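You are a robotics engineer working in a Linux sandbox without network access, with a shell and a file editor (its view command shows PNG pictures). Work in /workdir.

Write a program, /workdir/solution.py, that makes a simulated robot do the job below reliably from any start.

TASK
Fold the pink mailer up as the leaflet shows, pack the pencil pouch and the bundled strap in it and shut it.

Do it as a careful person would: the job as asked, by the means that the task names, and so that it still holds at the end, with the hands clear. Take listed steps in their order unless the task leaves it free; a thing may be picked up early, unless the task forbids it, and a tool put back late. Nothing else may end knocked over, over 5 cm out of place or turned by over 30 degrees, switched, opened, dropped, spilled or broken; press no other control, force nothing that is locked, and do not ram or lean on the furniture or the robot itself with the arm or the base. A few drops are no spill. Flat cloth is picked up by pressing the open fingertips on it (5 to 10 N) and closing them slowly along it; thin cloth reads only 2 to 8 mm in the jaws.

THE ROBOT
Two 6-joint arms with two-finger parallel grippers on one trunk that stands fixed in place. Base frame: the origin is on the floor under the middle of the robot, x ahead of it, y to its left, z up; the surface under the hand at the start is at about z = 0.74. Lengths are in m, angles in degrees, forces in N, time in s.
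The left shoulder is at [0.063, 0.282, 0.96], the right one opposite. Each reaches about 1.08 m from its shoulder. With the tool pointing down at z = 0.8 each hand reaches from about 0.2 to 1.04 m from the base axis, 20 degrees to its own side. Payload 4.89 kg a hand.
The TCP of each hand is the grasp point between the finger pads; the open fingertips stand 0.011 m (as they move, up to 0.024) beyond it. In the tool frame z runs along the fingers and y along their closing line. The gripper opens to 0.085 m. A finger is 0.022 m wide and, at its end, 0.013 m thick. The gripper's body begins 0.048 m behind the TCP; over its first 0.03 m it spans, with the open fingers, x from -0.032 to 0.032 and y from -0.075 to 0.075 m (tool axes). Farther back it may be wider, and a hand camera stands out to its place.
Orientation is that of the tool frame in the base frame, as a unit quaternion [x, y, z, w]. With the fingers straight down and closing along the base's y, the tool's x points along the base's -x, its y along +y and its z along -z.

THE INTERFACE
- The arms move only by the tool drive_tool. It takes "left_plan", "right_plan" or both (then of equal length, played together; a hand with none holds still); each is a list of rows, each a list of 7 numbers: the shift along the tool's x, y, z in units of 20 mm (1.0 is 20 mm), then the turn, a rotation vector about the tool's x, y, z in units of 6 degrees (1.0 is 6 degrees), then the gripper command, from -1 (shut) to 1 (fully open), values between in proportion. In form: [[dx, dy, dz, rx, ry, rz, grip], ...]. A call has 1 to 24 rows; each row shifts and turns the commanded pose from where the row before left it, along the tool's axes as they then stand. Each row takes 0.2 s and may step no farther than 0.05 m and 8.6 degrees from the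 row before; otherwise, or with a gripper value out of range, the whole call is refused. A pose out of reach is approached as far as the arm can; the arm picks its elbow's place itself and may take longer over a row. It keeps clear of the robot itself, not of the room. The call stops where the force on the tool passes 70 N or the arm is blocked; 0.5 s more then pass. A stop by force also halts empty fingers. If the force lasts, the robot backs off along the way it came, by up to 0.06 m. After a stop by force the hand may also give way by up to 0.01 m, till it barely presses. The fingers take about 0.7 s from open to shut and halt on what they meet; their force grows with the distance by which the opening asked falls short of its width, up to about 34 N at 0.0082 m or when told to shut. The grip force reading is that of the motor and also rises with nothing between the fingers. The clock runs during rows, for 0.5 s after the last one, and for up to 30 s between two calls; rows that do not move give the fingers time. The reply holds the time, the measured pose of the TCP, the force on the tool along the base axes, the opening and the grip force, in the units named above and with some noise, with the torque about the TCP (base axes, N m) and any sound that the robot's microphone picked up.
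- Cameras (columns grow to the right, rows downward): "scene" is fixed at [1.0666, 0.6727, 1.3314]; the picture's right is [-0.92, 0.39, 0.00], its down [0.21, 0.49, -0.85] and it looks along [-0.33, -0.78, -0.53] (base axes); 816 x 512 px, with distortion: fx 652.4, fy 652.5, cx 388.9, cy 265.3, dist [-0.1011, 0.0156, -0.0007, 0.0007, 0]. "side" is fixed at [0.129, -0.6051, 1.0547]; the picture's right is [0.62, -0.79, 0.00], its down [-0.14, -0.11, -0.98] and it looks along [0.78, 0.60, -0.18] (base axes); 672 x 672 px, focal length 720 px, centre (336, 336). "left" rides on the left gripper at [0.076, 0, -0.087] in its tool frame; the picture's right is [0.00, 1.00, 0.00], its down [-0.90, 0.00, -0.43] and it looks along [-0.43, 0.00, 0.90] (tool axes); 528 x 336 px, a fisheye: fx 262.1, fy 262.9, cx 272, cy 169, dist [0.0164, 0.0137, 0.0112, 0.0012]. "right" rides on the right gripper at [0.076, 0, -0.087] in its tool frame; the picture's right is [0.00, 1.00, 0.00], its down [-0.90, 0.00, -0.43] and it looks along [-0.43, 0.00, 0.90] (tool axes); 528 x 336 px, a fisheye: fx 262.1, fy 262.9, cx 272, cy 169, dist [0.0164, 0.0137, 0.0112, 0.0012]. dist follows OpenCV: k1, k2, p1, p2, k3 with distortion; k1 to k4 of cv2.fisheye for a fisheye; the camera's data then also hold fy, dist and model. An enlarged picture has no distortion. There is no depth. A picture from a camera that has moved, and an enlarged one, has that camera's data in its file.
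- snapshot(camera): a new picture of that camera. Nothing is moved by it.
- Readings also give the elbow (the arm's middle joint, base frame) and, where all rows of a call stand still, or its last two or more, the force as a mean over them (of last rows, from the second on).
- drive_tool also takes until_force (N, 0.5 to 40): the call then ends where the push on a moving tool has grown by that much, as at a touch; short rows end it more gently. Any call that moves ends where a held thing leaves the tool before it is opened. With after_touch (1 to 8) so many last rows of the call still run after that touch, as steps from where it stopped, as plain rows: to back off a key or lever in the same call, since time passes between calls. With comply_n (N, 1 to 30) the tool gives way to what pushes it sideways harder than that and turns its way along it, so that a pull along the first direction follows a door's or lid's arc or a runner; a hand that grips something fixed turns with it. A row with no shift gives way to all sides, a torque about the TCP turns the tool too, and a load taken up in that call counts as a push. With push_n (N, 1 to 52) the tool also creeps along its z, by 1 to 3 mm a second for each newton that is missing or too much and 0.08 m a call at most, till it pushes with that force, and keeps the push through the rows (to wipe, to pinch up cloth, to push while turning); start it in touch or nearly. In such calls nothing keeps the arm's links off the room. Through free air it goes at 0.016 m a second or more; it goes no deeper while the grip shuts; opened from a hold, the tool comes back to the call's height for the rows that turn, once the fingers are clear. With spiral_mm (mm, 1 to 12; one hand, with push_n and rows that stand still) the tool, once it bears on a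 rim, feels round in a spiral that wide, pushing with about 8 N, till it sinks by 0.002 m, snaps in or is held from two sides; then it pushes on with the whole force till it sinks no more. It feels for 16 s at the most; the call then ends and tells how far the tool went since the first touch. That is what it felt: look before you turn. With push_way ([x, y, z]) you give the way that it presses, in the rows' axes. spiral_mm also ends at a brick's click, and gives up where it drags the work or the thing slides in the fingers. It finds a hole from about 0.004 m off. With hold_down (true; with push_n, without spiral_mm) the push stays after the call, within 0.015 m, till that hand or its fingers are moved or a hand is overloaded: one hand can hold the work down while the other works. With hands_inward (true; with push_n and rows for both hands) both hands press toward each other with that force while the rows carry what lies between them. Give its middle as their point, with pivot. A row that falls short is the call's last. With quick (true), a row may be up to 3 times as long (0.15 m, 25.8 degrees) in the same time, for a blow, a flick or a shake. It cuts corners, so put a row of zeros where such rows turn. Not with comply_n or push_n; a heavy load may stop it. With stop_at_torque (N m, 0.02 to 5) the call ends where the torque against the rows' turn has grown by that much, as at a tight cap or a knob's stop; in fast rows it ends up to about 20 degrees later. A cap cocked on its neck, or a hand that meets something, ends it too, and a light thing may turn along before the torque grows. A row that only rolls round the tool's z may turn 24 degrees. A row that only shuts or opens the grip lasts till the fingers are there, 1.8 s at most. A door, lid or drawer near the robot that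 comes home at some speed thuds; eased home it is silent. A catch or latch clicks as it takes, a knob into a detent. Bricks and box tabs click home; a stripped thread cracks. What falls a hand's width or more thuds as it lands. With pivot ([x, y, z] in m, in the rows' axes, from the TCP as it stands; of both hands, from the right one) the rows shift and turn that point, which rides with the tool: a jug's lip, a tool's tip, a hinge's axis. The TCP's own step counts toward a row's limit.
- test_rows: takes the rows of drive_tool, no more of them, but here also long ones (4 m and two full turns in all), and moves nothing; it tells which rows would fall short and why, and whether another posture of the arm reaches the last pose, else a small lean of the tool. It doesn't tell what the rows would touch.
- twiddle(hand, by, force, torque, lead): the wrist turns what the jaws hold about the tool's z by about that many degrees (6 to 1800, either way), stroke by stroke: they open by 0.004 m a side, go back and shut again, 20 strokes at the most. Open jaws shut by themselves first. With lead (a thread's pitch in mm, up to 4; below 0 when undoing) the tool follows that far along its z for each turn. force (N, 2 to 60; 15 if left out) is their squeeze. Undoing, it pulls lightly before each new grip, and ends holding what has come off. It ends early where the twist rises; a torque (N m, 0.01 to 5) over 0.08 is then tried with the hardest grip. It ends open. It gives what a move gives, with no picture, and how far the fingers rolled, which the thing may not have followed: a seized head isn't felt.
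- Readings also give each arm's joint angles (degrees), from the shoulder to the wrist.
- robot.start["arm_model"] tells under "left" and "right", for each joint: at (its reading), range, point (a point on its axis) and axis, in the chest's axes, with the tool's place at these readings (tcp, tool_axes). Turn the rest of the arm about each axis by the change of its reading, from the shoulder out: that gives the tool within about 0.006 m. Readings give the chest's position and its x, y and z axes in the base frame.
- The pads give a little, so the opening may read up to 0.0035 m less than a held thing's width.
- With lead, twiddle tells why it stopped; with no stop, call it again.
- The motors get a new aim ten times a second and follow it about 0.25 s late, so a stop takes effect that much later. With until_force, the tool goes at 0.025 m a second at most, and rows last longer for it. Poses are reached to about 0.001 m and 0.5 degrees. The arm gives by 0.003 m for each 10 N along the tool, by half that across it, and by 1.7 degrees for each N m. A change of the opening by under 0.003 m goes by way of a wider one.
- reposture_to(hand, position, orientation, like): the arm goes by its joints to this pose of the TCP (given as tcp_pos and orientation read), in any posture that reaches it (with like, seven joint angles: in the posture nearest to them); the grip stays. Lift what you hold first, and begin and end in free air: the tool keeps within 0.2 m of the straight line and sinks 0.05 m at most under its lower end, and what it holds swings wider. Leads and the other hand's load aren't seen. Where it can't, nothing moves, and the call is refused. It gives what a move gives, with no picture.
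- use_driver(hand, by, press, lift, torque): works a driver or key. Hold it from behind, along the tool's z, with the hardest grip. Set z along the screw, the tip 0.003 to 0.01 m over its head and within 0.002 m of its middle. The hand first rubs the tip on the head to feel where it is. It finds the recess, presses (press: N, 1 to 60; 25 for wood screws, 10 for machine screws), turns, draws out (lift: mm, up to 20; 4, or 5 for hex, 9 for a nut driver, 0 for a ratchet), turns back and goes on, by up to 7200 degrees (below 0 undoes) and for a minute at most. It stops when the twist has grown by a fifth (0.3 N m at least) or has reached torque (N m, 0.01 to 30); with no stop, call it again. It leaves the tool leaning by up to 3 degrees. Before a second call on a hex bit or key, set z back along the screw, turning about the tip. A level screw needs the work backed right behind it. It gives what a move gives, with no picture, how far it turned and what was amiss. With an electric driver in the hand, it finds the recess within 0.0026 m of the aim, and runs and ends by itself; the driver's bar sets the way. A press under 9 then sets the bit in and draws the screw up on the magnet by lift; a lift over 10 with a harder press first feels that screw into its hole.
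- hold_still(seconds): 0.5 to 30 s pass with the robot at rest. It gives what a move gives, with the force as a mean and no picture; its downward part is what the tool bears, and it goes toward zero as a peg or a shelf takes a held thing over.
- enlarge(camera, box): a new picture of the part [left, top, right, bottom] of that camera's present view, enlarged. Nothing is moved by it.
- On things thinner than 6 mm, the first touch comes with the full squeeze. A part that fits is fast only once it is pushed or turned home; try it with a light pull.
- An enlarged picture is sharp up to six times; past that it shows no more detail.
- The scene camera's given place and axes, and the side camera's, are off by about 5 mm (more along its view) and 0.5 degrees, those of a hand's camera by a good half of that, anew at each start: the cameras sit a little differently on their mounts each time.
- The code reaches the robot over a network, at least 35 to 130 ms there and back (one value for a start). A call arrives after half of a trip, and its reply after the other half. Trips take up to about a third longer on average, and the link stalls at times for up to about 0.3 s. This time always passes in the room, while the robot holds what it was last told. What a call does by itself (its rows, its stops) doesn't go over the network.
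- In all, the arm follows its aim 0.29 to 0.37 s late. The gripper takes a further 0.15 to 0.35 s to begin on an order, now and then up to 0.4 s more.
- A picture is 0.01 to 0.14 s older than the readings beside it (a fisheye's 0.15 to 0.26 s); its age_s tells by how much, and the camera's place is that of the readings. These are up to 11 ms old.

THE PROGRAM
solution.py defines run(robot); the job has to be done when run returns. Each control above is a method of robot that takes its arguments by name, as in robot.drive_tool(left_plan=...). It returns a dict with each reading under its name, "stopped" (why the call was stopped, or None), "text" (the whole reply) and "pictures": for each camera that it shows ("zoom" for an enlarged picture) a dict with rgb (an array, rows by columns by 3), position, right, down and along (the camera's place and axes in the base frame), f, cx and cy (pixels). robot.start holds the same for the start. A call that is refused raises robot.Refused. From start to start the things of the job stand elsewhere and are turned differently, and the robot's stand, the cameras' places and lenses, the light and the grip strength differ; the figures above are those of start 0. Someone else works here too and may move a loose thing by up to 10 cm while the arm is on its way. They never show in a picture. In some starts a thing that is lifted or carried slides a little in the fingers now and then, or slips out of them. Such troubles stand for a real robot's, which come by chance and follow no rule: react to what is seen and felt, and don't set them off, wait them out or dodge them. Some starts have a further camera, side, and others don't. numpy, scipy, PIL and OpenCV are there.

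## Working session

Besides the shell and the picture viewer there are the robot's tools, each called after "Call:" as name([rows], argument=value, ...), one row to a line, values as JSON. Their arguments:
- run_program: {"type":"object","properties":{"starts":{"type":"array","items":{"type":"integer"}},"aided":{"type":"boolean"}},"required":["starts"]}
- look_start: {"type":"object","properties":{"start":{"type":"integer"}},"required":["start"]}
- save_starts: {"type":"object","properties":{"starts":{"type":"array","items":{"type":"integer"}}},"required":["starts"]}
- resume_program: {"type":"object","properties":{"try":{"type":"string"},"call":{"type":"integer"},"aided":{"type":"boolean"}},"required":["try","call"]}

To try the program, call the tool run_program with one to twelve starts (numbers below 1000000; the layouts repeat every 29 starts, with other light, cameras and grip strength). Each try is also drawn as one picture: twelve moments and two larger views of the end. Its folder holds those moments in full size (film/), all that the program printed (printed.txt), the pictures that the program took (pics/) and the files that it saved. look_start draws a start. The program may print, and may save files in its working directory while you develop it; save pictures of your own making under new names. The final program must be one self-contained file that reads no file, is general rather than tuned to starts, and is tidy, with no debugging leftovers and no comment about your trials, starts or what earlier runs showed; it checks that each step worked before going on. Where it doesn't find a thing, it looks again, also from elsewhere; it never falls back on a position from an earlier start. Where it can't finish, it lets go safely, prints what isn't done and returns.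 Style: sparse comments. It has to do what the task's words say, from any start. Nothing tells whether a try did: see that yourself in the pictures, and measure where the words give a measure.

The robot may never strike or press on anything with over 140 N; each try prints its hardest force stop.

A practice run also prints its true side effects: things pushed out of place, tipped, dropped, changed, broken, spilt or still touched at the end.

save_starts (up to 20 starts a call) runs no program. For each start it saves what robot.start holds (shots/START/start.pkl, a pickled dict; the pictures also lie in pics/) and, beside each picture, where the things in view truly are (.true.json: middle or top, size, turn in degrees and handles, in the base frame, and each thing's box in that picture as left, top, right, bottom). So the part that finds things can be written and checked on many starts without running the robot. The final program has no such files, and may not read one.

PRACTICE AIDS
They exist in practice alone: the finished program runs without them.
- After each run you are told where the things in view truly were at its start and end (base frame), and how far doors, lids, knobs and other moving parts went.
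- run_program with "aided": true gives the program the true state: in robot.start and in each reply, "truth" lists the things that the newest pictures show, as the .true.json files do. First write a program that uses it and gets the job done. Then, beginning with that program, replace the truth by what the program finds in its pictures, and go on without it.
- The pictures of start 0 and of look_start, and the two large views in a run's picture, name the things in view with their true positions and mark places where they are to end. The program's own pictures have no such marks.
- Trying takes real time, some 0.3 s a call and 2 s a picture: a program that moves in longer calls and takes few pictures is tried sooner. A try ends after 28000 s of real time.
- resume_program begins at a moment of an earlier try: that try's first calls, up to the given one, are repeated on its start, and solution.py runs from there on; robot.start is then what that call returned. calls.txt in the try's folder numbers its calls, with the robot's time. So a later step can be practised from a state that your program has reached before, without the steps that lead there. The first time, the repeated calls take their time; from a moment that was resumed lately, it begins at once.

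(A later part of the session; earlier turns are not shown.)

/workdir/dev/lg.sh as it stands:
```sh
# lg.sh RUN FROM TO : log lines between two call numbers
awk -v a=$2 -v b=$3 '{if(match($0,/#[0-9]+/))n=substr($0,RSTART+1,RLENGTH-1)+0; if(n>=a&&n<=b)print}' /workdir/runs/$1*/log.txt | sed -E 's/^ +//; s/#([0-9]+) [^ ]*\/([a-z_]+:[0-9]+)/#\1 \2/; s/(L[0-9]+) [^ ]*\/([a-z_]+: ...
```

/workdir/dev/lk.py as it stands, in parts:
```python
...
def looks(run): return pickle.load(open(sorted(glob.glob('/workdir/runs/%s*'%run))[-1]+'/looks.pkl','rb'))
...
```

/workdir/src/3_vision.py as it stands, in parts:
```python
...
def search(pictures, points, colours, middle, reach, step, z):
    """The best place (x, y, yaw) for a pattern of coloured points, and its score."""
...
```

```bash
cd /workdir && for r in 064_start10 064_start2; do echo == $r; grep -n "STEP 11" runs/$r/log.txt; awk '/STEP 11/{f=1} f' runs/$r/log.txt | sed -E 's/^ +//; s/#([0-9]+) [^ ]*\/([a-z_]+:[0-9]+)/#\1 \2/; s/\. +/ /g; s/(rfe|lfe|ri|li|rt|lt|rbe|lbe)=[0-9-]+ ?//g' | grep -v "^#.* go:" | cut -c1-170; done; ls runs/064_start10
```

```text
== 064_start10
222:STEP 11 folding the other wing and shutting the lid #267 t553
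STEP 11 folding the other wing and shutting the lid #267 t553
#268 close:1211 l [-88 -56 96.] w28.4 F [-0 -1 -0.] box -0.2 0.8 y-0.0 t0 | f=86 b=84 t=69 lw=90 lo=90  
#269 close:1211 l [-88 -6 42.] w28.4 F [-1 -0 -0.] box -0.2 0.8 y-0.0 t0 | f=86 b=84 t=69 lw=90 lo=90  
#270 close:1212 l [-88 -5 41.] w9.6 F [-0 0 0.] box -0.2 0.8 y-0.0 t0 | f=86 b=84 t=69 lw=90 lo=90  
#271 close:1212 l [-88 -8 43.] w9.6 F [-0 -0 -1.] box -0.7 -1.1 y-0.0 t0 | f=86 b=84 t=69 lw=90 lo=90  
#272 close:1213 l [-88 -9 43.] w9.6 F [ 0 0 -1.] box 1.0 -2.6 y-0.0 t1 | f=86 b=84 t=69 lw=90 lo=90  
#273 close:1214 r [221 -29 171.] w0.0 F [0 1 0.] box 1.0 -2.6 y-0.0 t1 | f=86 b=84 t=69 lw=90 lo=90  
SEE #275 L30 close:1214 True [0.91, 0.9] box 3.4 2.0 y-1.3 t1 | f=86 b=84 t=69(66) lw=90(98) lo=90 (64) (90)
#276 fold_wing:1185 r [170 98 140.] w0.0 F [ 0 0 -0.] box 2.4 2.3 y-1.3 t1 | f=86 b=84 t=69 lw=90 lo=90  
#277 fold_wing:1185 r [120 96 108.] w0.0 F [ 0 -0 -1.] box 2.4 2.3 y-1.3 t1 | f=86 b=84 lw=90 lo=90  
#278 fold_wing:1186 r [ 45 54 102.] w0.0 F [ 2 -2 0.] box 1.7 3.5 y-0.3 t1 | l=-6 t=68 lw=90 lo=90 rw=172  
#279 fold_wing:1187 r [148 42 134.] w0.0 F [-0 -1 0.] box 2.4 2.3 y-0.3 t1 | f=86 b=85 lw=90 lo=90 rw=91  
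#280 close:1216 r [219 -31 169.] w0.0 F [-1 -0 -1.] box 2.4 2.3 y-1.3 t1 | f=86 b=85 t=68 lw=90 lo=90  
SEE #282 L31 close:1216 True [0.9, 0.9] box 1.8 1.0 y-0.6 t1 | f=86 b=85(82) t=68(66) lw=90(98) lo=90 (64) (90)
#284 shut:1240 r [ 22 68 226.] w42.6 F [-0 0 0.] box 1.8 1.0 y-0.6 t1 | f=86 b=85 t=68 lw=90 lo=90 rw=91  
#285 shut:1240 r [ 22 61 185.] w42.6 F [-1 0 0.] box 1.8 1.0 y-0.6 t1 | f=86 b=85 t=69 lw=90 lo=90 rw=91  
#286 shut:1241 r [ 23 53 156.] w42.6 F [ 0 -0 2.] box 0.8 1.3 y-0.6 t0 | f=86 b=85 t=105 lw=90 lo=90 rw=91  
#287 shut:1242 r [ 23 47 154.] w42.6 F [ 1 -0 3.] box 0.8 1.3 y-0.6 t0 | f=86 b=85 l=7 t=110 lw=90 lo=90 rw=91  
X #287 w42.6 g0.9 F [ 0.8 -0.4  3 ] HF [-0.7  0.5 -3.9] b=85.2 l=6.6 t=110.2 lw=89.7 lo=89.5 rw=91.1
#288 shut:1242 r [ 22 40 152.] w42.6 F [-0 1 1.] box 1.8 1.0 y-0.6 t0 | f=86 b=85 l=8 t=109 lw=90 lo=90 rw=91  
X #288 w42.6 g0.1 F [-0.1  0.8  1.1] HF [-0.3 -1 -3.3] b=85.2 l=8.4 t=109.1 lw=89.7 lo=89.5 rw=91.1
#289 shut:1242 r [ 23 35 149.] w42.6 F [0 1 4.] box 0.8 1.3 y-0.6 t0 | f=86 b=85 l=10 t=110 lw=90 lo=90 rw=91  
X #289 w42.6 g0.2 F [0 1.3 3.6] HF [-0.7 -0.1 -3.5] b=85.2 l=9.6 t=110.3 lw=89.7 lo=89.5 rw=91.1
#290 shut:1242 r [ 23 27 146.] w42.6 F [-1 1 2.] box 0.8 1.3 y-0.6 t0 | f=86 b=85 l=14 t=109 lw=90 lo=90 rw=91  
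X #290 w42.6 g1.1 F [-0.5  1.1  2.4] HF [-0.2 -0.6 -3 ] b=85.3 l=13.6 t=109.3 lw=89.7 lo=89.5 rw=91.1
#291 shut:1242 r [ 23 22 143.] w42.6 F [1 0 4.] box 0.8 1.3 y-0.6 t0 | f=86 b=85 l=17 t=109 lw=90 lo=90 rw=91  
X #291 w42.6 g1.3 F [1.5 0.1 3.8] HF [-1.2 -0.6 -4.2] b=85.4 l=17.1 t=109.4 lw=89.7 lo=89.5 rw=91.1
#292 shut:1242 r [ 22 14 137.] w42.9 F [1 1 4.] box 0.8 1.3 y-0.6 t0 | f=86 b=86 l=23 t=108 lw=90 lo=90 rw=91  
X #292 w42.9 g2.6 F [0.5 0.9 4.4] HF [ 0 0 -4.2] b=85.5 l=22.7 t=108.5 lw=89.7 lo=89.5 rw=91.1
#293 shut:1242 r [ 22 8 131.] w42.9 F [1 0 4.] box 0.8 1.3 y-0.6 t0 | f=86 b=86 l=28 t=109 lw=90 lo=90 rw=91  
X #293 w42.9 g2.2 F [0.8 0.2 4.4] HF [-0.9 -0.6 -4.2] b=85.6 l=28.2 t=109.1 lw=89.7 lo=89.5 rw=91.1
#294 shut:1242 r [ 22 3 124.] w42.9 F [-0 0 3.] box 0.8 1.3 y-0.6 t0 | f=86 b=86 l=34 t=110 lw=90 lo=90 rw=91  
X #294 w42.9 g2.8 F [-0.2  0.1  3.3] HF [-0.5 -0.4 -4 ] b=85.6 l=33.8 t=109.8 lw=89.7 lo=89.5 rw=91.1
#295 shut:1243 l [-87 -4 42.] w28.2 F [ 0 0 -1.] box 0.8 1.3 y-0.6 t0 | f=86 b=86 l=34 t=110 lw=90 lo=90 rw=91  
#296 shut:1243 l [-91 -66 110.] w28.2 F [0 0 0.] box 0.8 1.3 y-0.6 t0 | f=86 b=86 l=34 t=110 lw=90 lo=90 rw=91  
#297 shut:1244 l [-211 -66 111.] w28.2 F [-0 0 -0.] box 0.8 1.3 y-0.6 t0 | f=86 b=86 l=34 t=110 lw=90 rw=91 ro=90  
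#298 shut:1245 r [ 22 -2 118.] w42.9 F [-0 -1 4.] box 0.8 1.3 y-0.6 t0 | f=86 b=86 l=38 t=110 lw=90 rw=91 ro=90  
X #298 w42.9 g3.1 F [-0.3 -0.7  4.2] HF [0.5 0.2 0.2] b=85.8 l=38.2 t=109.9 lw=89.7 rw=91.1 ro=89.5
#299 shut:1245 r [ 21 -7 112.] w43.4 F [ 1 -0 4.] box 0.8 1.3 y-0.6 t0 | f=86 b=86 l=44 t=108 lw=90 rw=91 ro=90  
X #299 w43.4 g2.7 F [ 1 -0.3  4.5] HF [-0.5  0.1  0.1] b=85.9 l=44.0 t=108.3 lw=89.7 rw=91.1 ro=89.5
#300 shut:1245 r [ 21 -9 107.] w42.9 F [ 1 -2 4.] box 0.8 1.3 y-0.6 t0 | f=86 b=86 l=48 t=110 lw=90 rw=91 ro=90  
X #300 w42.9 g2.1 F [ 0.5 -2 3.6] HF [-0.3  1 -0.2] b=85.9 l=48.0 t=110.3 lw=89.7 rw=91.1 ro=89.5
#301 shut:1245 r [ 21 -13 101.] w43.3 F [ 1 -2 5.] box 0.8 1.3 y-0.6 t0 | f=86 b=86 l=53 t=108 lw=90 rw=91 ro=90  
X #301 w43.3 g2.6 F [ 0.6 -1.6  4.6] HF [0.2 0.5 0.2] b=85.9 l=53.1 t=108.5 lw=89.7 rw=91.1 ro=89.5
#302 shut:1246 r [ 21 -15 96.] w43.3 F [ 0 -0 4.] box 0.8 1.3 y-0.6 t0 | f=86 b=86 l=57 t=108 lw=90 rw=91 ro=90  
X #302 w43.3 g2.9 F [ 0.2 -0.3  3.5] HF [ 0 -0.2  0 ] b=85.9 l=57.0 t=108.0 lw=89.7 rw=91.1 ro=89.5
#303 shut:1246 r [ 22 -17 91.] w43.3 F [-1 -1 3.] box 1.1 2.2 y-0.6 t0 | f=86 b=86 l=62 t=105 lw=90 rw=91 ro=90  
X #303 w43.3 g2.6 F [-1.2 -0.6  3.3] HF [ 0.7 -0.1  0.4] b=85.9 l=61.6 t=105.3 lw=89.7 rw=91.1 ro=89.5
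#304 shut:1246 r [ 22 -17 86.] w42.9 F [ 0 -2 3.] box 1.8 5.1 y-0.6 t0 | f=86 b=86 l=66 t=102 lw=90 rw=91 ro=90  
X #304 w42.9 g2.8 F [ 0.4 -1.6  3.2] HF [-0.2  1 -0.2] b=85.9 l=66.5 t=102.3 lw=89.7 rw=91.1 ro=89.5
#305 shut:1246 r [ 22 -19 82.] w43.2 F [0 0 2.] box 1.8 5.1 y-0.6 t0 | f=86 b=86 l=71 t=99 lw=90 rw=91 ro=90  
X #305 w43.2 g2.9 F [0 0.1 2.2] HF [ 0.6 -0.2 -0.7] b=85.9 l=70.8 t=98.6 lw=89.7 rw=91.1 ro=89.5
#306 shut:1247 r [ 20 -44 78.] w85.0 F [-0 0 3.] box 1.3 3.2 y-0.6 t0 | f=86 b=86 l=72 t=95 lw=90 rw=91 ro=90  
#307 shut:1248 r [ 22 -50 57.] w85.0 F [-0 0 8.] box 3.3 2.7 y-0.6 t0 | f=86 b=86 l=96 t=83 lw=90 rw=91 ro=90  
#308 shut:1249 r [ 22 -48 144.] w85.0 F [ 0 -0 -0.] box 3.3 2.7 y-0.6 t0 | f=86 b=86 l=84 t=92 lw=90 rw=91 ro=90  
#310 shut:1251 l [-218 -29 170.] w0.0 F [-0 0 -1.] box 3.3 2.7 y-0.2 t0 | lw=90 lo=90 rw=91 ro=90  
SEE #313 L32 close:1218/shut:1251 True [0.86, 0.86] box -0.6 0.9 y-0.1 t0 | lw=90 lo=90 (91) rw=91 ro=90(87) (64) (90)
TROUBLE #313 the lid panel is folded by only 85 degrees ['close:1218', 'shut:1252', 'require:724'] box -0.6 0.9 y-0.1 t0 | lw=90 lo=90 rw=91 ro=90 
END real 986
== 064_start2
219:STEP 11 folding the other wing and shutting the lid #264 t565
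STEP 11 folding the other wing and shutting the lid #264 t565
#265 close:1211 l [-87 -55 95.] w27.8 F [ 1 -0 1.] box 0.6 0.2 y0.0 t0 | f=86 b=84 t=67 lw=91 lo=90  
#266 close:1211 l [-88 -5 42.] w27.8 F [-0 1 -0.] box 0.6 0.2 y0.0 t0 | f=86 b=84 t=67 lw=91 lo=90  
#267 close:1212 l [-88 -5 42.] w9.4 F [ 0 0 -0.] box 0.6 0.2 y0.0 t0 | f=86 b=84 t=67 lw=91 lo=90  
#268 close:1212 l [-88 -8 43.] w9.4 F [-0 0 -1.] box -0.5 -2.8 y0.0 t0 | f=86 b=84 t=67 lw=91 lo=90  
#269 close:1213 l [-88 -8 44.] w9.4 F [-1 0 -1.] box 0.6 -1.8 y0.0 t1 | f=86 b=84 t=67 lw=91 lo=90  
#270 close:1214 r [220 -30 170.] w0.2 F [-0 -0 0.] box 0.6 -1.8 y0.0 t1 | f=86 b=84 t=67 lw=91 lo=90  
SEE #272 L30 close:1214 True [0.92, 0.93] box 5.1 1.1 y-0.7 t1 | f=86 b=84(82) t=67 lw=91 lo=90(86) (64) (90) (60) (90)
#273 fold_wing:1185 r [169 101 139.] w0.2 F [-0 -0 1.] box 4.1 0.2 y-0.7 t1 | f=86 b=84 t=67 lw=91 lo=90  
#274 fold_wing:1185 r [119 100 108.] w0.2 F [ 0 1 -0.] box 4.1 1.2 y-0.7 t1 | f=86 b=84 lw=91 lo=90  
#275 fold_wing:1186 r [ 45 54 104.] w0.2 F [ 2 -1 -0.] box 4.2 2.2 y0.3 t1 | l=-7 t=67 lw=91 lo=90 rw=172  
#276 fold_wing:1187 r [143 43 136.] w0.2 F [-0 -1 0.] box 4.1 1.2 y-0.7 t1 | f=86 b=85 lw=91 lo=90 rw=92  
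#277 close:1216 r [221 -31 168.] w0.2 F [1 0 0.] box 4.1 1.2 y-0.7 t1 | f=86 b=85 t=67 lw=91 lo=90  
SEE #279 L31 close:1216 True [0.91, 0.9] box 3.8 0.8 y-0.4 t1 | f=86 b=85(82) t=67 lw=91 lo=90(86) (64) (90) (60) (90)
#281 shut:1240 r [ 22 72 227.] w42.1 F [0 1 0.] box 3.8 -0.2 y-0.4 t1 | f=86 b=85 t=67 lw=91 lo=90 rw=92  
#282 shut:1240 r [ 21 63 183.] w42.1 F [ 0 -1 0.] box 3.8 -0.2 y-0.4 t1 | f=86 b=85 t=67 lw=91 lo=90 rw=92  
#283 shut:1241 r [ 22 57 156.] w42.1 F [0 0 3.] box 2.8 -0.2 y-0.4 t0 | f=86 b=85 t=106 lw=91 lo=90 rw=92  
#284 shut:1242 r [ 22 50 153.] w42.1 F [ 1 -0 4.] box 2.8 -0.2 y-0.4 t0 | f=86 b=85 l=7 t=112 lw=91 lo=90 rw=92  
X #284 w42.1 g0.1 F [ 0.6 -0.1  3.8] HF [-1.9 -0.7 -3.8] b=84.8 l=6.6 t=111.8 lw=90.6 lo=89.5 rw=91.9
#285 shut:1242 r [ 22 39 151.] w42.1 F [-1 -0 2.] box 2.8 -0.2 y-0.4 t0 | f=86 b=85 l=8 t=110 lw=91 lo=90 rw=92  
X #285 w42.1 g0.2 F [-0.5 -0.1  2.4] HF [-0.2 -1.2 -2.6] b=84.9 l=8.0 t=109.5 lw=90.6 lo=89.5 rw=91.8
#286 shut:1242 r [ 22 35 149.] w42.1 F [ 1 -0 2.] box 2.8 -0.2 y-0.4 t0 | f=86 b=85 l=9 t=111 lw=91 lo=90 rw=92  
X #286 w42.1 g0.0 F [ 0.9 -0.4  2.4] HF [ 0 0.8 -3.6] b=84.9 l=8.9 t=110.6 lw=90.6 lo=89.5 rw=91.8
#287 shut:1242 r [ 22 29 146.] w42.7 F [-0 1 2.] box 2.8 -0.2 y-0.4 t0 | f=86 b=85 l=12 t=110 lw=91 lo=90 rw=92  
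X #287 w42.7 g2.3 F [-0.4  0.9  2.4] HF [-0.2 -0.9 -4.9] b=84.9 l=11.9 t=110.5 lw=90.6 lo=89.5 rw=91.8
#288 shut:1242 r [ 22 23 142.] w42.7 F [1 1 3.] box 2.8 -0.2 y-0.4 t0 | f=86 b=85 l=16 t=111 lw=91 lo=90 rw=92  
X #288 w42.7 g1.9 F [0.5 1.1 3 ] HF [ 0.1 -0.4 -3.4] b=85.0 l=15.9 t=111.4 lw=90.6 lo=89.5 rw=91.8
#289 shut:1242 r [ 22 16 137.] w43.3 F [-1 0 4.] box 2.8 -0.2 y-0.4 t0 | f=86 b=85 l=21 t=111 lw=91 lo=90 rw=92  
X #289 w43.3 g2.5 F [-0.6  0.2  4.1] HF [-0 -0.8 -3.4] b=85.2 l=20.9 t=111.3 lw=90.6 lo=89.5 rw=91.8
#290 shut:1242 r [ 22 9 131.] w43.3 F [-2 1 4.] box 2.8 -0.2 y-0.4 t0 | f=86 b=85 l=26 t=112 lw=91 lo=90 rw=92  
X #290 w43.3 g2.7 F [-1.7  0.5  4 ] HF [ 0.1 -0.9 -2.8] b=85.2 l=26.1 t=112.0 lw=90.6 lo=89.5 rw=91.8
#291 shut:1242 r [ 22 3 125.] w43.3 F [ 0 -0 4.] box 2.8 -0.2 y-0.4 t0 | f=86 b=85 l=32 t=111 lw=91 lo=90 rw=92  
X #291 w43.3 g2.7 F [ 0.2 -0.2  4.3] HF [-0.3 -0.6 -4.2] b=85.3 l=32.5 t=110.7 lw=90.6 lo=89.5 rw=91.8
#292 shut:1243 l [-85 -5 43.] w27.6 F [-0 -0 -1.] box 2.8 -0.2 y-0.4 t0 | f=86 b=85 l=32 t=111 lw=91 lo=90 rw=92  
#293 shut:1243 l [-85 -62 110.] w27.6 F [-1 -0 0.] box 2.8 -0.2 y-0.4 t0 | f=86 b=86 l=32 t=111 lw=91 lo=90 rw=92  
#294 shut:1244 l [-206 -64 113.] w27.6 F [ 0 -0 -1.] box 2.8 -0.2 y-0.4 t0 | f=86 b=86 l=32 t=111 lw=91 rw=92 ro=90  
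#295 shut:1245 r [ 22 -2 119.] w43.3 F [-1 -1 4.] box 2.8 -0.2 y-0.4 t0 | f=86 b=86 l=37 t=111 lw=91 rw=92 ro=90  
X #295 w43.3 g3.1 F [-1.2 -0.7  3.8] HF [-0.6 -0.4 -0.4] b=85.6 l=36.9 t=110.8 lw=90.6 rw=91.8 ro=89.5
#296 shut:1245 r [ 22 -7 113.] w43.3 F [ 1 -1 4.] box 2.8 -0.2 y-0.4 t0 | f=86 b=86 l=42 t=110 lw=91 rw=92 ro=90  
X #296 w43.3 g2.9 F [ 1.5 -1 3.5] HF [-0.4 -0.6 -0.1] b=85.7 l=42.4 t=110.0 lw=90.6 rw=91.8 ro=89.5
#297 shut:1245 r [ 21 -9 107.] w43.3 F [ 0 -1 4.] box 2.8 -0.2 y-0.4 t0 | f=86 b=86 l=47 t=112 lw=91 rw=92 ro=90  
X #297 w43.3 g2.0 F [ 0.1 -1 3.9] HF [-0.2 -0.1  0.5] b=85.7 l=46.7 t=111.5 lw=90.6 rw=91.8 ro=89.5
#298 shut:1245 r [ 21 -13 101.] w43.4 F [-0 -2 4.] box 2.8 -0.2 y-0.4 t0 | f=86 b=86 l=52 t=110 lw=91 rw=92 ro=90  
X #298 w43.4 g2.6 F [-0.3 -1.6  3.6] HF [ 0.6 -0.1 -0.6] b=85.7 l=52.1 t=110.0 lw=90.6 rw=91.8 ro=89.5
#299 shut:1246 r [ 22 -14 96.] w43.4 F [ 0 -2 4.] box 2.8 -0.2 y-0.4 t0 | f=86 b=86 l=56 t=112 lw=91 rw=92 ro=90  
X #299 w43.4 g2.3 F [ 0.2 -2.3  4 ] HF [-0.1 -0.1  0 ] b=85.7 l=55.7 t=112.2 lw=90.6 rw=91.8 ro=89.5
#300 shut:1246 r [ 22 -16 92.] w43.4 F [ 1 -1 5.] box 2.8 -0.2 y-0.4 t0 | f=86 b=86 l=59 t=111 lw=91 rw=92 ro=90  
X #300 w43.4 g2.8 F [ 0.7 -0.9  5.2] HF [ 0.6 -0.2 -0.3] b=85.7 l=59.3 t=110.7 lw=90.6 rw=91.8 ro=89.5
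#301 shut:1246 r [ 22 -18 86.] w43.6 F [-1 -1 4.] box 2.8 1.8 y-0.4 t0 | f=86 b=86 l=66 t=108 lw=91 rw=92 ro=90  
X #301 w43.6 g2.5 F [-1.1 -1.5  4.1] HF [-0.4 -0.5  0.7] b=85.7 l=65.5 t=107.7 lw=90.6 rw=91.8 ro=89.5
#302 shut:1246 r [ 22 -19 81.] w43.7 F [ 1 -2 4.] box 2.8 2.8 y-0.4 t0 | f=86 b=86 l=70 t=104 lw=91 rw=92 ro=90  
X #302 w43.7 g2.7 F [ 0.9 -1.7  3.8] HF [ 0.2 -0.7  0.5] b=85.7 l=70.4 t=103.9 lw=90.6 rw=91.8 ro=89.5
#303 shut:1247 r [ 24 -45 78.] w85.0 F [0 1 4.] box 3.8 -0.2 y-0.4 t0 | f=86 b=86 l=72 t=95 lw=90 rw=92 ro=90  
#304 shut:1248 r [ 21 -49 57.] w85.0 F [3 0 7.] box 3.7 -1.2 y-0.4 t0 | f=86 b=86 l=96 t=82 lw=90 rw=92 ro=90  
#305 shut:1249 r [ 21 -50 145.] w85.0 F [-1 -1 0.] box 3.7 -1.2 y-0.4 t0 | f=86 b=86 l=87 t=90 lw=90 rw=92 ro=90  
#307 shut:1251 l [-220 -33 167.] w0.0 F [0 0 0.] box 3.7 -1.2 y-0.8 t0 | lw=90 lo=90 rw=92 ro=90  
SEE #310 L32 close:1218/shut:1251 True [0.92, 0.92] box 0.7 0.3 y-0.2 t0 | lw=90 lo=90(86) (64) (90) rw=92 ro=90(86) (60) (90)
TROUBLE #310 the lid panel is folded by only 87 degrees ['close:1218', 'shut:1252', 'require:724'] box 0.7 0.3 y-0.2 t0 | lw=90 lo=90 rw=92 ro=90 
END real 990
calls.txt
film
film.png
log.txt
looks.pkl
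pics
printed.txt
solution.py
states.pkl
```

```bash
cd /workdir && for r in 061_start7 062_start12 064_start10 064_start2; do echo == $r; grep -E "shut:" runs/$r/log.txt | tail -7 | sed -E 's/^ +//; s/#([0-9]+) [^ ]*\/([a-z_]+:[0-9]+)/#\1 \2/; s/\. +/ /g' | cut -c1-200; grep -E "second_side" runs/$r/log.txt | tail -1 | cut -c1-260; done; cat runs/064_start10/printed.txt | tail -40
```

```text
== 061_start7
#255 shut:1198 l [-22 -25 84.] w42.8 F [-0 1 1.] box -2.2 3.3 y0.3 t0 | f=86 b=91 l=64 t=101 lfe=89 lbe=90 lw=90 lo=90 lt=94 li=85 rw=88 rt=91  stopped in row 6 (left hand): the held thing left 
#256 shut:1198 l [-22 -26 83.] w42.1 F [2 0 4.] box -2.2 3.3 y0.3 t0 | f=86 b=91 l=64 t=101 lfe=89 lbe=90 lw=90 lo=90 lt=94 li=85 rw=88 rt=91  
#257 shut:1199 l [-22 -52 80.] w85.0 F [1 1 2.] box -3.4 -0.7 y0.3 t0 | f=86 b=91 l=65 t=101 lfe=89 lbe=90 lw=90 lo=90 lt=94 li=85 rw=88 rt=91  
#258 shut:1200 l [-21 -57 58.] w85.0 F [-1 -1 4.] box -3.4 -1.7 y0.3 t0 | f=86 b=91 l=91 t=88 lfe=89 lbe=90 lw=90 lo=90 lt=94 li=85 rfe=89 rw=89  
#259 shut:1201 l [-22 -57 146.] w85.0 F [-1 -0 -0.] box -3.4 -1.7 y0.3 t0 | f=86 b=91 l=91 t=88 lfe=89 lw=90 lo=90 lt=94 li=85 rfe=89 rw=89 rt=91  
#261 shut:1203 l [-219 -32 172.] w0.1 F [ 0 -0 -0.] box -3.4 -1.7 y0.2 t0 | lfe=89 lbe=90 lw=90 lo=90 lt=94 li=85 rfe=89 rbe=90 rw=89 ro=90 rt=91 ri=88  
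SEE #264 L27 close:1175/shut:1203 True [0.79, 0.79] box 0.2 -0.4 y-0.1 t0 | lfe=89 lbe=90 lw=90 lo=90(103) lt=94(88) li=85(92) rfe=89 rbe=90 rw=89 ro=90(86) rt=91(88) ri=88(92)
SEE #167 L16 second_side:1005 True [0.83, 0.84] box -1.0 0.6 y-0.2 t0 | lfe=89 lbe=89 lo=90 lt=94(88) li=85(92) rfe=89 rbe=89 ro=90 rt=93(88) ri=86(92)
== 062_start12
#280 shut:1230 l [-22 -13 102.] w43.2 F [-0 -1 4.] box -1.9 -0.2 y0.0 t0 | f=86 b=87 l=50 t=111 lfe=89 lbe=89 lw=88 lo=90 lt=93 li=86 rw=91 rt=89  
#281 shut:1231 l [-22 -20 83.] w43.2 F [ 0 -2 4.] box -1.7 1.8 y0.0 t0 | f=86 b=87 l=67 t=107 lfe=89 lbe=89 lw=88 lo=90 lt=93 li=86 rw=91 rt=89  
#282 shut:1232 l [-22 -45 79.] w84.6 F [-0 -0 0.] box -1.0 -1.3 y0.0 t0 | f=86 b=91 l=65 t=101 lfe=89 lbe=90 lw=88 lo=90 lt=93 li=86 rw=91 rt=89  
#283 shut:1233 l [-22 -51 58.] w85.0 F [2 1 6.] box -1.0 -1.3 y0.0 t0 | f=86 b=91 l=92 t=88 lfe=89 lbe=90 lw=89 lo=90 lt=93 li=86 rfe=89 rw=91  
#284 shut:1234 l [-21 -52 146.] w84.6 F [-0 -0 -0.] box -1.0 -1.3 y0.0 t0 | f=86 b=91 l=92 t=88 lfe=89 lw=89 lo=90 lt=93 li=86 rfe=89 rw=91 rt=89  
#286 shut:1236 l [-221 -30 170.] w0.1 F [ 0 -0 0.] box -1.0 -1.3 y-0.3 t0 | lfe=89 lbe=90 lw=89 lo=90 lt=93 li=86 rfe=89 rbe=90 rw=91 ro=90 rt=89 ri=90  
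SEE #289 L31 close:1203/shut:1236 True [0.86, 0.86] box 0.9 -0.2 y-0.7 t0 | lfe=89 lbe=90 lw=89 lo=90 lt=93(62) li=86(90) rfe=89 rbe=90 rw=91 ro=90 rt=89(59) ri=90
SEE #177 L17 second_side:1031 True [0.89, 0.88] box 1.0 0.0 y-0.8 t0 | lfe=89 lbe=89 lw=-3(0) lo=90 lt=93(62) li=86(90) rfe=89 rbe=89 ro=90 rt=91(59) ri=88
== 064_start10
#305 shut:1246 r [ 22 -19 82.] w43.2 F [0 0 2.] box 1.8 5.1 y-0.6 t0 | f=86 b=86 l=71 t=99 lw=90 lt=88 rfe=89 rbe=89 rw=91 ro=90 rt=87 ri=93  
#306 shut:1247 r [ 20 -44 78.] w85.0 F [-0 0 3.] box 1.3 3.2 y-0.6 t0 | f=86 b=86 l=72 t=95 lw=90 lt=88 rfe=89 rbe=89 rw=91 ro=90 rt=87 ri=93  
#307 shut:1248 r [ 22 -50 57.] w85.0 F [-0 0 8.] box 3.3 2.7 y-0.6 t0 | f=86 b=86 l=96 t=83 lfe=89 lw=90 rfe=89 rbe=89 rw=91 ro=90 rt=87 ri=93  
#308 shut:1249 r [ 22 -48 144.] w85.0 F [ 0 -0 -0.] box 3.3 2.7 y-0.6 t0 | f=86 b=86 l=84 t=92 lw=90 lt=88 rfe=89 rbe=89 rw=91 ro=90 rt=87 ri=93  
#310 shut:1251 l [-218 -29 170.] w0.0 F [-0 0 -1.] box 3.3 2.7 y-0.2 t0 | lfe=89 lbe=89 lw=90 lo=90 lt=88 li=91 rfe=89 rbe=89 rw=91 ro=90 rt=87 ri=93  
SEE #313 L32 close:1218/shut:1251 True [0.86, 0.86] box -0.6 0.9 y-0.1 t0 | lfe=89 lbe=89 lw=90 lo=90 lt=88(91) li=91 rfe=89 rbe=89 rw=91 ro=90(87) rt=87(64) ri=93(90)
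TROUBLE #313 the lid panel is folded by only 85 degrees ['close:1218', 'shut:1252', 'require:724'] box -0.6 0.9 y-0.1 t0 | lfe=89 lbe=89 lw=90 lo=90 lt=88 li=91 rfe=89 rbe=89 rw=91 ro=90 rt=87 ri=93
SEE #195 L19 second_side:1046 True [0.82, 0.82] box -0.0 1.1 y-0.4 t0 | lfe=89 lbe=89 lo=90 lt=90 li=89 rfe=89 rbe=89 ro=90(87) rt=87(64) ri=92(90)
== 064_start2
#302 shut:1246 r [ 22 -19 81.] w43.7 F [ 1 -2 4.] box 2.8 2.8 y-0.4 t0 | f=86 b=86 l=70 t=104 lw=91 lt=86 rfe=89 rbe=89 rw=92 ro=90 rt=84 ri=95  
#303 shut:1247 r [ 24 -45 78.] w85.0 F [0 1 4.] box 3.8 -0.2 y-0.4 t0 | f=86 b=86 l=72 t=95 lw=90 lt=86 rfe=89 rbe=89 rw=92 ro=90 rt=84 ri=95  
#304 shut:1248 r [ 21 -49 57.] w85.0 F [3 0 7.] box 3.7 -1.2 y-0.4 t0 | f=86 b=86 l=96 t=82 lfe=89 lw=90 rfe=89 rbe=89 rw=92 ro=90 rt=84 ri=95  
#305 shut:1249 r [ 21 -50 145.] w85.0 F [-1 -1 0.] box 3.7 -1.2 y-0.4 t0 | f=86 b=86 l=87 t=90 lw=90 lt=86 rfe=89 rbe=89 rw=92 ro=90 rt=84 ri=95  
#307 shut:1251 l [-220 -33 167.] w0.0 F [0 0 0.] box 3.7 -1.2 y-0.8 t0 | lfe=89 lbe=89 lw=90 lo=90 lt=86 li=93 rfe=89 rbe=89 rw=92 ro=90 rt=84 ri=95  
SEE #310 L32 close:1218/shut:1251 True [0.92, 0.92] box 0.7 0.3 y-0.2 t0 | lfe=89 lbe=89 lw=90 lo=90(86) lt=86(64) li=93(90) rfe=89 rbe=89 rw=92 ro=90(86) rt=84(60) ri=95(90)
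TROUBLE #310 the lid panel is folded by only 87 degrees ['close:1218', 'shut:1252', 'require:724'] box 0.7 0.3 y-0.2 t0 | lfe=89 lbe=89 lw=90 lo=90 lt=86 li=93 rfe=89 rbe=89 rw=92 ro=90 rt=84 ri=95
SEE #191 L19 second_side:1046 True [0.91, 0.91] box 0.6 0.9 y-0.1 t0 | lfe=89 lbe=89 lo=90(86) lt=88(64) li=91 rfe=89 rbe=89 ro=90(86) rt=85(60) ri=94(90)
TROUBLE #313 the lid panel is folded by only 85 degrees ['close:1218', 'shut:1252', 'require:724'] box -0.6 0.9 y-0.1 t0 | lfe=89 lbe=89 lw=90 lo=90 lt=88 li=91 rfe=89 rbe=89 rw=91 ro=90 rt=87 ri=93
```

```bash
cd /workdir && ls runs/064_start10/film runs/064_start10/pics | head -40; cat dev/mont.py
```

```text
runs/064_start10/film:
00_0s.png
01_34s.png
02_58s.png
03_87s.png
04_119s.png
05_158s.png
06_215s.png
07_272s.png
08_339s.png
09_420s.png
10_522s.png
11_641s.png

runs/064_start10/pics:
000_left.json
000_left.png
000_right.json
000_right.png
000_scene.json
000_scene.png
000_side.json
000_side.png
004_left.json
004_left.png
005_right.json
005_right.png
009_left.json
009_left.png
010_right.json
010_right.png
019_right.json
019_right.png
027_left.json
027_left.png
028_right.json
028_right.png
037_left.json
037_left.png
038_right.json
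import sys,glob,os
from PIL import Image,ImageDraw
# mont.py run [glob-ish indices] -> tmp/m.png
run=sorted(glob.glob('/workdir/runs/'+sys.argv[1]+'*'))[-1] if sys.argv[1]!='last' else sorted(glob.glob('/workdir/runs/*'))[-1]
fs=[f for f in sorted(glob.glob(run+'/pics/*.png')) if not os.path.basename(f).startswith('000')]
sel=sys.argv[2] if len(sys.argv)>2 else ':'
if sel=='film': fs=sorted(glob.glob(run+'/film/*.png'))
elif ':' in sel: fs=eval('fs[%s]'%sel)
else: fs=[fs[int(i)] for i in sel.split(',')]
cols=int(sys.argv[3]) if len(sys.argv)>3 else min(3,len(fs)); w=int(sys.argv[4]) if len(sys.argv)>4 else 520
ims=[Image.open(f) for f in fs]; ims=[i.resize((w,int(w*i.size[1]/i.size[0]))) for i in ims]
rows=[ims[i:i+cols] for i in range(0,len(ims),cols)]; hs=[max(i.size[1] for i in r) for r in rows]
M=Image.new('RGB',(cols*w,sum(hs))); d=ImageDraw.Draw(M); k=0
for j,r in enumerate(rows):
    for i,im in enumerate(r):
        M.paste(im,(i*w,sum(hs[:j]))); d.text((i*w+3,sum(hs[:j])+3),os.path.basename(fs[k]),fill=(255,255,0)); k+=1
M.save('/workdir/tmp/m.png'); print(run,len(fs))
```

```bash
cd /workdir && for r in 061_start7 062_start12 062_start10 064_start10 064_start2; do echo == $r; awk '/STEP 6/{f=1} f' runs/$r/log.txt | grep -E "^ +#" | python3 -c "
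import sys,re
last=None;o=[]
for l in sys.stdin:
    n=re.search(r'#(\d+)',l).group(1); w=l.split()[1].split('/')[-1].split(':')[0]
    f=re.search(r' f=(-?\d+)',l); b=re.search(r' b=(-?\d+)',l)
    if f and b:
        k=(f.group(1),b.group(1))
        if k!=last: o.append('%s:%s f%s b%s'%(n,w[:7],*k)); last=k
    if 'click' in l: o.append('CLICK')
print(' | '.join(o))
"; done
```

```text
== 061_start7
179:pack f86 b86 | 242:fold_wi f86 b90 | 249:shut f86 b91
== 062_start12
198:pack f86 b86 | 280:shut f86 b87 | 282:shut f86 b91
== 062_start10
193:pack f86 b86 | 263:fold_wi f86 b88 | 271:shut f86 b91 | 310:shut f88 b91 | 314:r f87 b91
== 064_start10
120:nudge_b f87 b70 | 122:nudge_b f87 b84 | 124:nudge_b f87 b83 | 142:clasp_e f87 b84 | CLICK | 178:raise_s f86 b84 | 180:roll_si f87 b84 | 181:roll_si f86 b84 | CLICK | 279:fold_wi f86 b85 | 292:shut f86 b86
== 064_start2
119:nudge_b f87 b72 | 121:nudge_b f87 b84 | 128:clasp_e f87 b83 | CLICK | 153:roll_si f86 b83 | 165:hold_fr f87 b83 | 176:roll_si f87 b84 | 177:roll_si f86 b84 | 180:roll_si f87 b84 | CLICK | 252:fold_tu f86 b84 | 276:fold_wi f86 b85 | 293:shut f86 b86
```

View /workdir/runs/064_start10/film/11_641s.png

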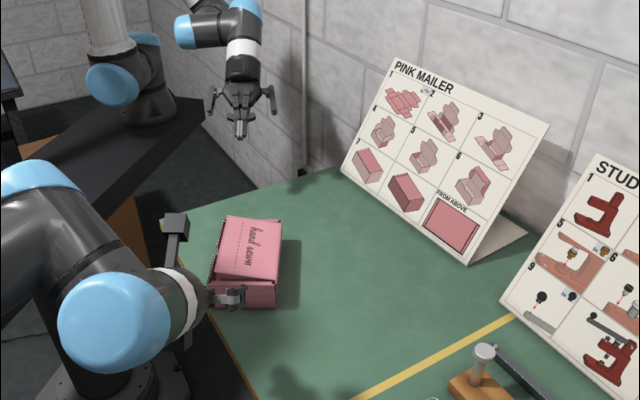

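```bash
cd /workdir && python3 -c "
import pickle,glob
for r in ['061_start7','062_start12','062_start10','061_start10','064_start10','064_start2']:
    L=pickle.load(open('runs/%s/looks.pkl'%r,'rb'))
    for l in L:
        if 'second_side' in l['where'] and len(l['hands'])==2:
            T=l['truth']; print(r,l['n'],' '.join('%s=%.1f'%(''.join(w[0] for w in k.split()),v['now']) for k,v in T.items() if 'now' in v))
print(T['left back ear']); print(T['left inner wall']); print(T['pink mailer'])
"; dev/lg.sh 064_start10 136 162 190; dev/lg.sh 062_start12 128 146 190
```

```text
061_start7 167 llw=-0.4 rlw=1.1 lwt=94.5 rwt=92.8 low=89.5 lfe=89.4 row=89.5 rfe=89.4 liw=84.8 riw=86.5 lbe=89.4 rbe=89.4
062_start12 177 llw=-3.2 rlw=0.7 lwt=93.3 rwt=90.8 low=89.5 lfe=89.4 rfe=89.4 row=89.5 liw=86.0 riw=88.5 lbe=89.4 rbe=89.4
062_start10 179 llw=0.4 rlw=-0.3 lwt=92.5 rwt=88.5 lfe=89.4 low=89.5 row=89.5 rfe=89.4 liw=86.8 riw=90.8 lbe=89.4 rbe=89.4
061_start10 170 rlw=-0.0 llw=0.9 rwt=89.6 lwt=94.4 lfe=89.4 low=89.5 row=89.5 rfe=89.4 riw=89.7 liw=84.9 rbe=89.4 lbe=89.4
064_start10 195 llw=1.3 rlw=-0.3 lwt=89.9 rwt=87.4 low=89.5 lfe=89.4 row=89.5 rfe=89.4 liw=89.4 riw=91.9 lbe=89.4 rbe=89.4
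064_start2 191 llw=1.3 rlw=1.1 lwt=88.3 rwt=85.3 lfe=89.4 row=89.5 low=89.5 rfe=89.4 riw=94.0 liw=91.0 rbe=89.4 lbe=89.4
{'name': 'pink mailer left back ear', 'centre': [0.643, 0.0, 0.772], 'handles': [[0.624, -0.001, 0.77]], 'moves': 'turns', 'axis': [0.11, 0.0, 0.99], 'pivot': [0.667, 0.0, 0.772], 'now': 89.4, 'shut_open': [90.0, 0.0]}
{'name': 'pink mailer left inner wall', 'centre': [0.61, -0.005, 0.772], 'handles': [[0.61, -0.005, 0.75]], 'moves': 'turns', 'axis': [1.0, 0.02, 0.0], 'pivot': [0.61, -0.004, 0.801], 'now': 91.0, 'shut_open': [90.0, 0.0]}
{'name': 'pink mailer', 'centre': [0.612, -0.089, 0.741], 'size': [0.181, 0.108, 0.003], 'yaw': -89.0, 'tilt': 0, 'foot_top_z': [0.74, 0.743]}
#136 clasp_ears:968 l [-87 7 20] w3.0 F [-1 3 8] 0.7 1.8 y-0.0 t0 | f=87 b=83 lfe=90 lbe=90 rfe=78 rbe=75  
#137 clasp_ears:968 l [-87 7 20] w3.0 F [-1 -0 10] 0.7 1.8 y-0.0 t0 | f=87 b=83 lfe=90 lbe=90 rfe=78 rbe=75  
#138 clasp_ears:968 l [-87 7 20] w3.0 F [-2 2 10] 0.7 1.8 y-0.0 t0 | f=87 b=83 lfe=90 lbe=90 rfe=78 rbe=75  
#139 clasp_ears:968 l [-87 7 20] w3.0 F [1 0 12] 0.7 1.8 y-0.0 t0 | f=87 b=83 lfe=90 lbe=90 rfe=78 rbe=75  
#140 clasp_ears:968 l [-87 7 20] w3.0 F [0 -1 16] 0.7 1.8 y-0.0 t0 | f=87 b=83 lfe=90 lbe=90 rfe=78 rbe=75  
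#141 clasp_ears:969 l [-87 7 20] w3.2 F [1 2 5] 0.4 0.8 y-0.0 t0 | f=87 b=83 lfe=90 lbe=90 rfe=78 rbe=75  
#142 clasp_ears:971 r [218 -27 169] w0.2 F [-0 -0 0] -0.5 1.1 y0.3 t0 | f=87 b=84 lfe=90 lbe=90 rfe=78 rbe=75  
SEE #144 L16 clasp_ears:971 True [0.86, 0.86] -1.3 1.0 y-0.2 t0 | f=87 b=84 lfe=90 lbe=90 rfe=78(75) rbe=75
#145 raise_side:992 l [-91 6 35] w3.0 F [0 -0 -0] -2.5 0.3 y-0.2 t8 | f=87 b=84 lfe=90 lbe=90  
#146 raise_side:993 r [176 -5 11] w0.2 F [-0 -1 1] -2.5 0.3 y-0.7 t8 | f=87 b=84 lfe=90 lbe=90 rfe=78  
#147 raise_side:994 l [-88 7 20] w2.8 F [1 0 2] -0.1 1.7 y-0.1 t1 | f=87 lfe=89 lbe=90 rfe=78 rbe=75 ro=23 rt=8 ri=7  
#148 raise_side:995 r [95 -3 88] w0.2 F [2 0 -0] -1.8 -0.9 y-1.5 t0 | f=87 lfe=91 lbe=90 rfe=89 rbe=89 ro=89 rt=5 ri=5  
#149 raise_side:997 r [48 -2 60] w0.2 F [-0 -1 2] -1.6 0.1 y-0.8 t0 | f=87 b=84 lfe=90 lbe=90 rfe=90 rbe=90 ro=90 rt=84 ri=11  
#150 roll_side:1009 r [73 -2 66] w62.1 F [-1 0 2] -1.6 0.1 y-0.7 t0 | lfe=90 lbe=90 rfe=90 rbe=89 ro=90 rt=87 ri=9  
#151 roll_side:1010 r [85 -2 17] w17.0 F [-0 0 -1] -1.6 0.1 y-0.4 t0 | f=87 lfe=90 lbe=90 rfe=90 rbe=90 ro=90 rt=70 ri=109  STOP
#152 roll_side:1010 r [84 -2 18] w17.0 F [-1 1 0] -1.6 0.1 y-0.4 t0 | f=87 lfe=90 lbe=90 rfe=90 rbe=90 ro=90 rt=70 ri=109  
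#153 roll_side:1014 r [86 24 27] w17.0 F [1 1 -0] -1.6 0.1 y-0.4 t0 | b=84 lfe=90 lbe=90 rfe=90 rbe=90 ro=90 rt=70 ri=109  
#154 roll_side:1017 r [87 25 17] w17.0 F [-2 -3 17] -1.6 0.1 y-0.4 t0 | b=84 lfe=90 lbe=90 rfe=90 rbe=90 ro=90 rt=70 ri=108  
#155 roll_side:1018 r [87 26 16] w9.6 F [-4 -5 16] -1.6 0.1 y-0.5 t0 | b=84 lfe=90 lbe=90 rfe=90 rbe=90 ro=90 rt=78 ri=102  
#156 roll_side:1019 r [87 26 15] w13.4 F [-2 -5 14] -1.3 1.0 y-0.5 t0 | b=84 lfe=89 lbe=89 rfe=89 rbe=89 ro=90 rt=85 ri=95 click, click 
#157 roll_side:1022 r [87 25 14] w13.4 F [-2 -3 29] -1.3 1.0 y-0.5 t0 | b=84 lfe=89 lbe=89 rfe=89 rbe=89 ro=90 rt=88 ri=92  
#158 roll_side:1024 r [87 24 18] w13.4 F [-0 0 0] -1.3 1.0 y-0.5 t0 | b=84 lfe=89 lbe=89 rfe=89 rbe=89 ro=90 rt=88 ri=92  
#159 roll_side:1025 r [87 23 20] w40.2 F [-0 0 0] -1.3 1.0 y-0.5 t0 | b=84 lfe=90 lbe=90 rfe=89 rbe=89 ro=90 rt=88 ri=92  
#160 roll_side:1026 r [86 26 104] w40.2 F [0 -0 -0] -1.6 0.1 y-0.5 t0 | f=87 lfe=90 lbe=90 rfe=89 rbe=89 ro=90 rt=88 ri=92  
#161 first_side:1036 l [-89 5 23] w50.1 F [0 0 -0] -1.6 0.1 y-0.5 t0 | f=87 lfe=76 lbe=76 rfe=89 rbe=89 ro=90 rt=88 ri=92  
#162 first_side:1036 l [-88 -22 78] w50.1 F [0 0 -1] -1.6 0.1 y-0.5 t0 | f=87 lfe=76 lbe=76 rfe=89 rbe=89 ro=90 rt=88 ri=92  
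#128 raise_side:978 l [-84 2 10] w3.2 F [2 -0 4] 4.0 -0.7 y0.4 t1 | f=85 lfe=90 lbe=90 lw=-3 rfe=71 rbe=80 ro=24 rt=9 ri=8  
#129 raise_side:979 r [96 -4 89] w0.1 F [0 -0 -0] 2.0 -1.6 y-0.6 t0 | f=84 lfe=91 lbe=91 rfe=90 rbe=90 ro=90 rt=6 ri=5  
#130 raise_side:981 r [47 -2 60] w0.1 F [0 0 1] 2.0 -0.6 y0.0 t0 | f=84 b=88 lfe=91 lbe=91 rfe=90 rbe=90 ro=90 rt=85 ri=10  
#131 roll_side:993 r [75 -2 64] w62.3 F [-0 0 1] 2.0 -0.6 y-0.3 t0 | f=84 lfe=91 lbe=91 rfe=89 rbe=89 ro=85 rt=91 ri=10  
#132 roll_side:994 r [84 -2 18] w19.9 F [2 1 -0] 2.0 -0.6 y-0.3 t0 | f=85 b=88 lfe=91 lbe=91 rfe=89 rbe=89 ro=89 rt=84 ri=83  
#133 roll_side:998 r [85 17 26] w17.0 F [2 -1 -1] 1.2 2.5 y1.9 t0 | f=85 b=88 lfe=90 lbe=90 rfe=89 rbe=89 ro=89 rt=77 ri=92  STOP
#134 roll_side:998 r [86 26 27] w18.9 F [-1 -1 3] 3.3 3.3 y2.3 t0 | f=85 b=88 lfe=89 lbe=90 rfe=90 rbe=90 ro=90 rt=76 ri=92  
#135 roll_side:1001 r [85 26 18] w19.9 F [-1 1 13] 3.3 3.3 y1.9 t0 | f=85 b=88 lfe=89 lbe=90 rfe=90 rbe=90 ro=90 rt=76 ri=93  
#136 roll_side:1002 r [89 27 18] w11.2 F [3 -1 16] 2.3 3.4 y2.0 t0 | f=85 b=88 lfe=90 lbe=90 rfe=90 rbe=90 ro=90 rt=69 ri=109  
#137 roll_side:1003 r [88 26 16] w12.9 F [3 -1 10] 2.3 3.4 y1.9 t0 | f=85 b=88 lfe=90 lbe=90 rfe=90 rbe=90 ro=90 rt=83 ri=96 click, click 
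#138 roll_side:1006 r [88 25 14] w12.9 F [3 -2 28] 2.3 3.4 y2.3 t0 | f=85 b=88 lfe=90 lbe=90 rfe=90 rbe=90 ro=90 rt=92 ri=88  
#139 roll_side:1008 r [88 24 15] w12.9 F [2 0 -0] 2.2 1.4 y1.0 t0 | f=85 b=88 lfe=90 lbe=90 rfe=89 rbe=90 ro=90 rt=91 ri=88  
#140 roll_side:1009 r [88 23 17] w40.2 F [0 -0 0] 2.2 1.4 y1.0 t0 | f=85 b=88 lfe=90 lbe=90 rfe=89 rbe=89 ro=90 rt=91 ri=88  
#141 roll_side:1010 r [86 24 96] w40.2 F [-1 1 0] 2.2 1.4 y0.7 t0 | f=85 lfe=90 lbe=90 rfe=89 rbe=89 ro=90 rt=91 ri=88  
#142 first_side:1021 l [-85 1 13] w50.2 F [-0 -0 0] 2.2 1.4 y0.7 t0 | f=85 lfe=80 lbe=76 rfe=89 rbe=89 ro=90 rt=91 ri=88  
#143 first_side:1021 l [-85 -24 66] w50.2 F [0 1 0] 2.2 1.4 y0.7 t0 | f=85 lfe=80 lbe=76 lw=-3 rfe=89 rbe=89 ro=90 rt=91 ri=88  
#145 first_side:1023 l [-219 -30 171] w0.2 F [0 -0 -0] 2.2 1.4 y0.7 t0 | lfe=80 lbe=76 lw=-3 rfe=89 rbe=89 ro=90 rt=91 ri=88  
```

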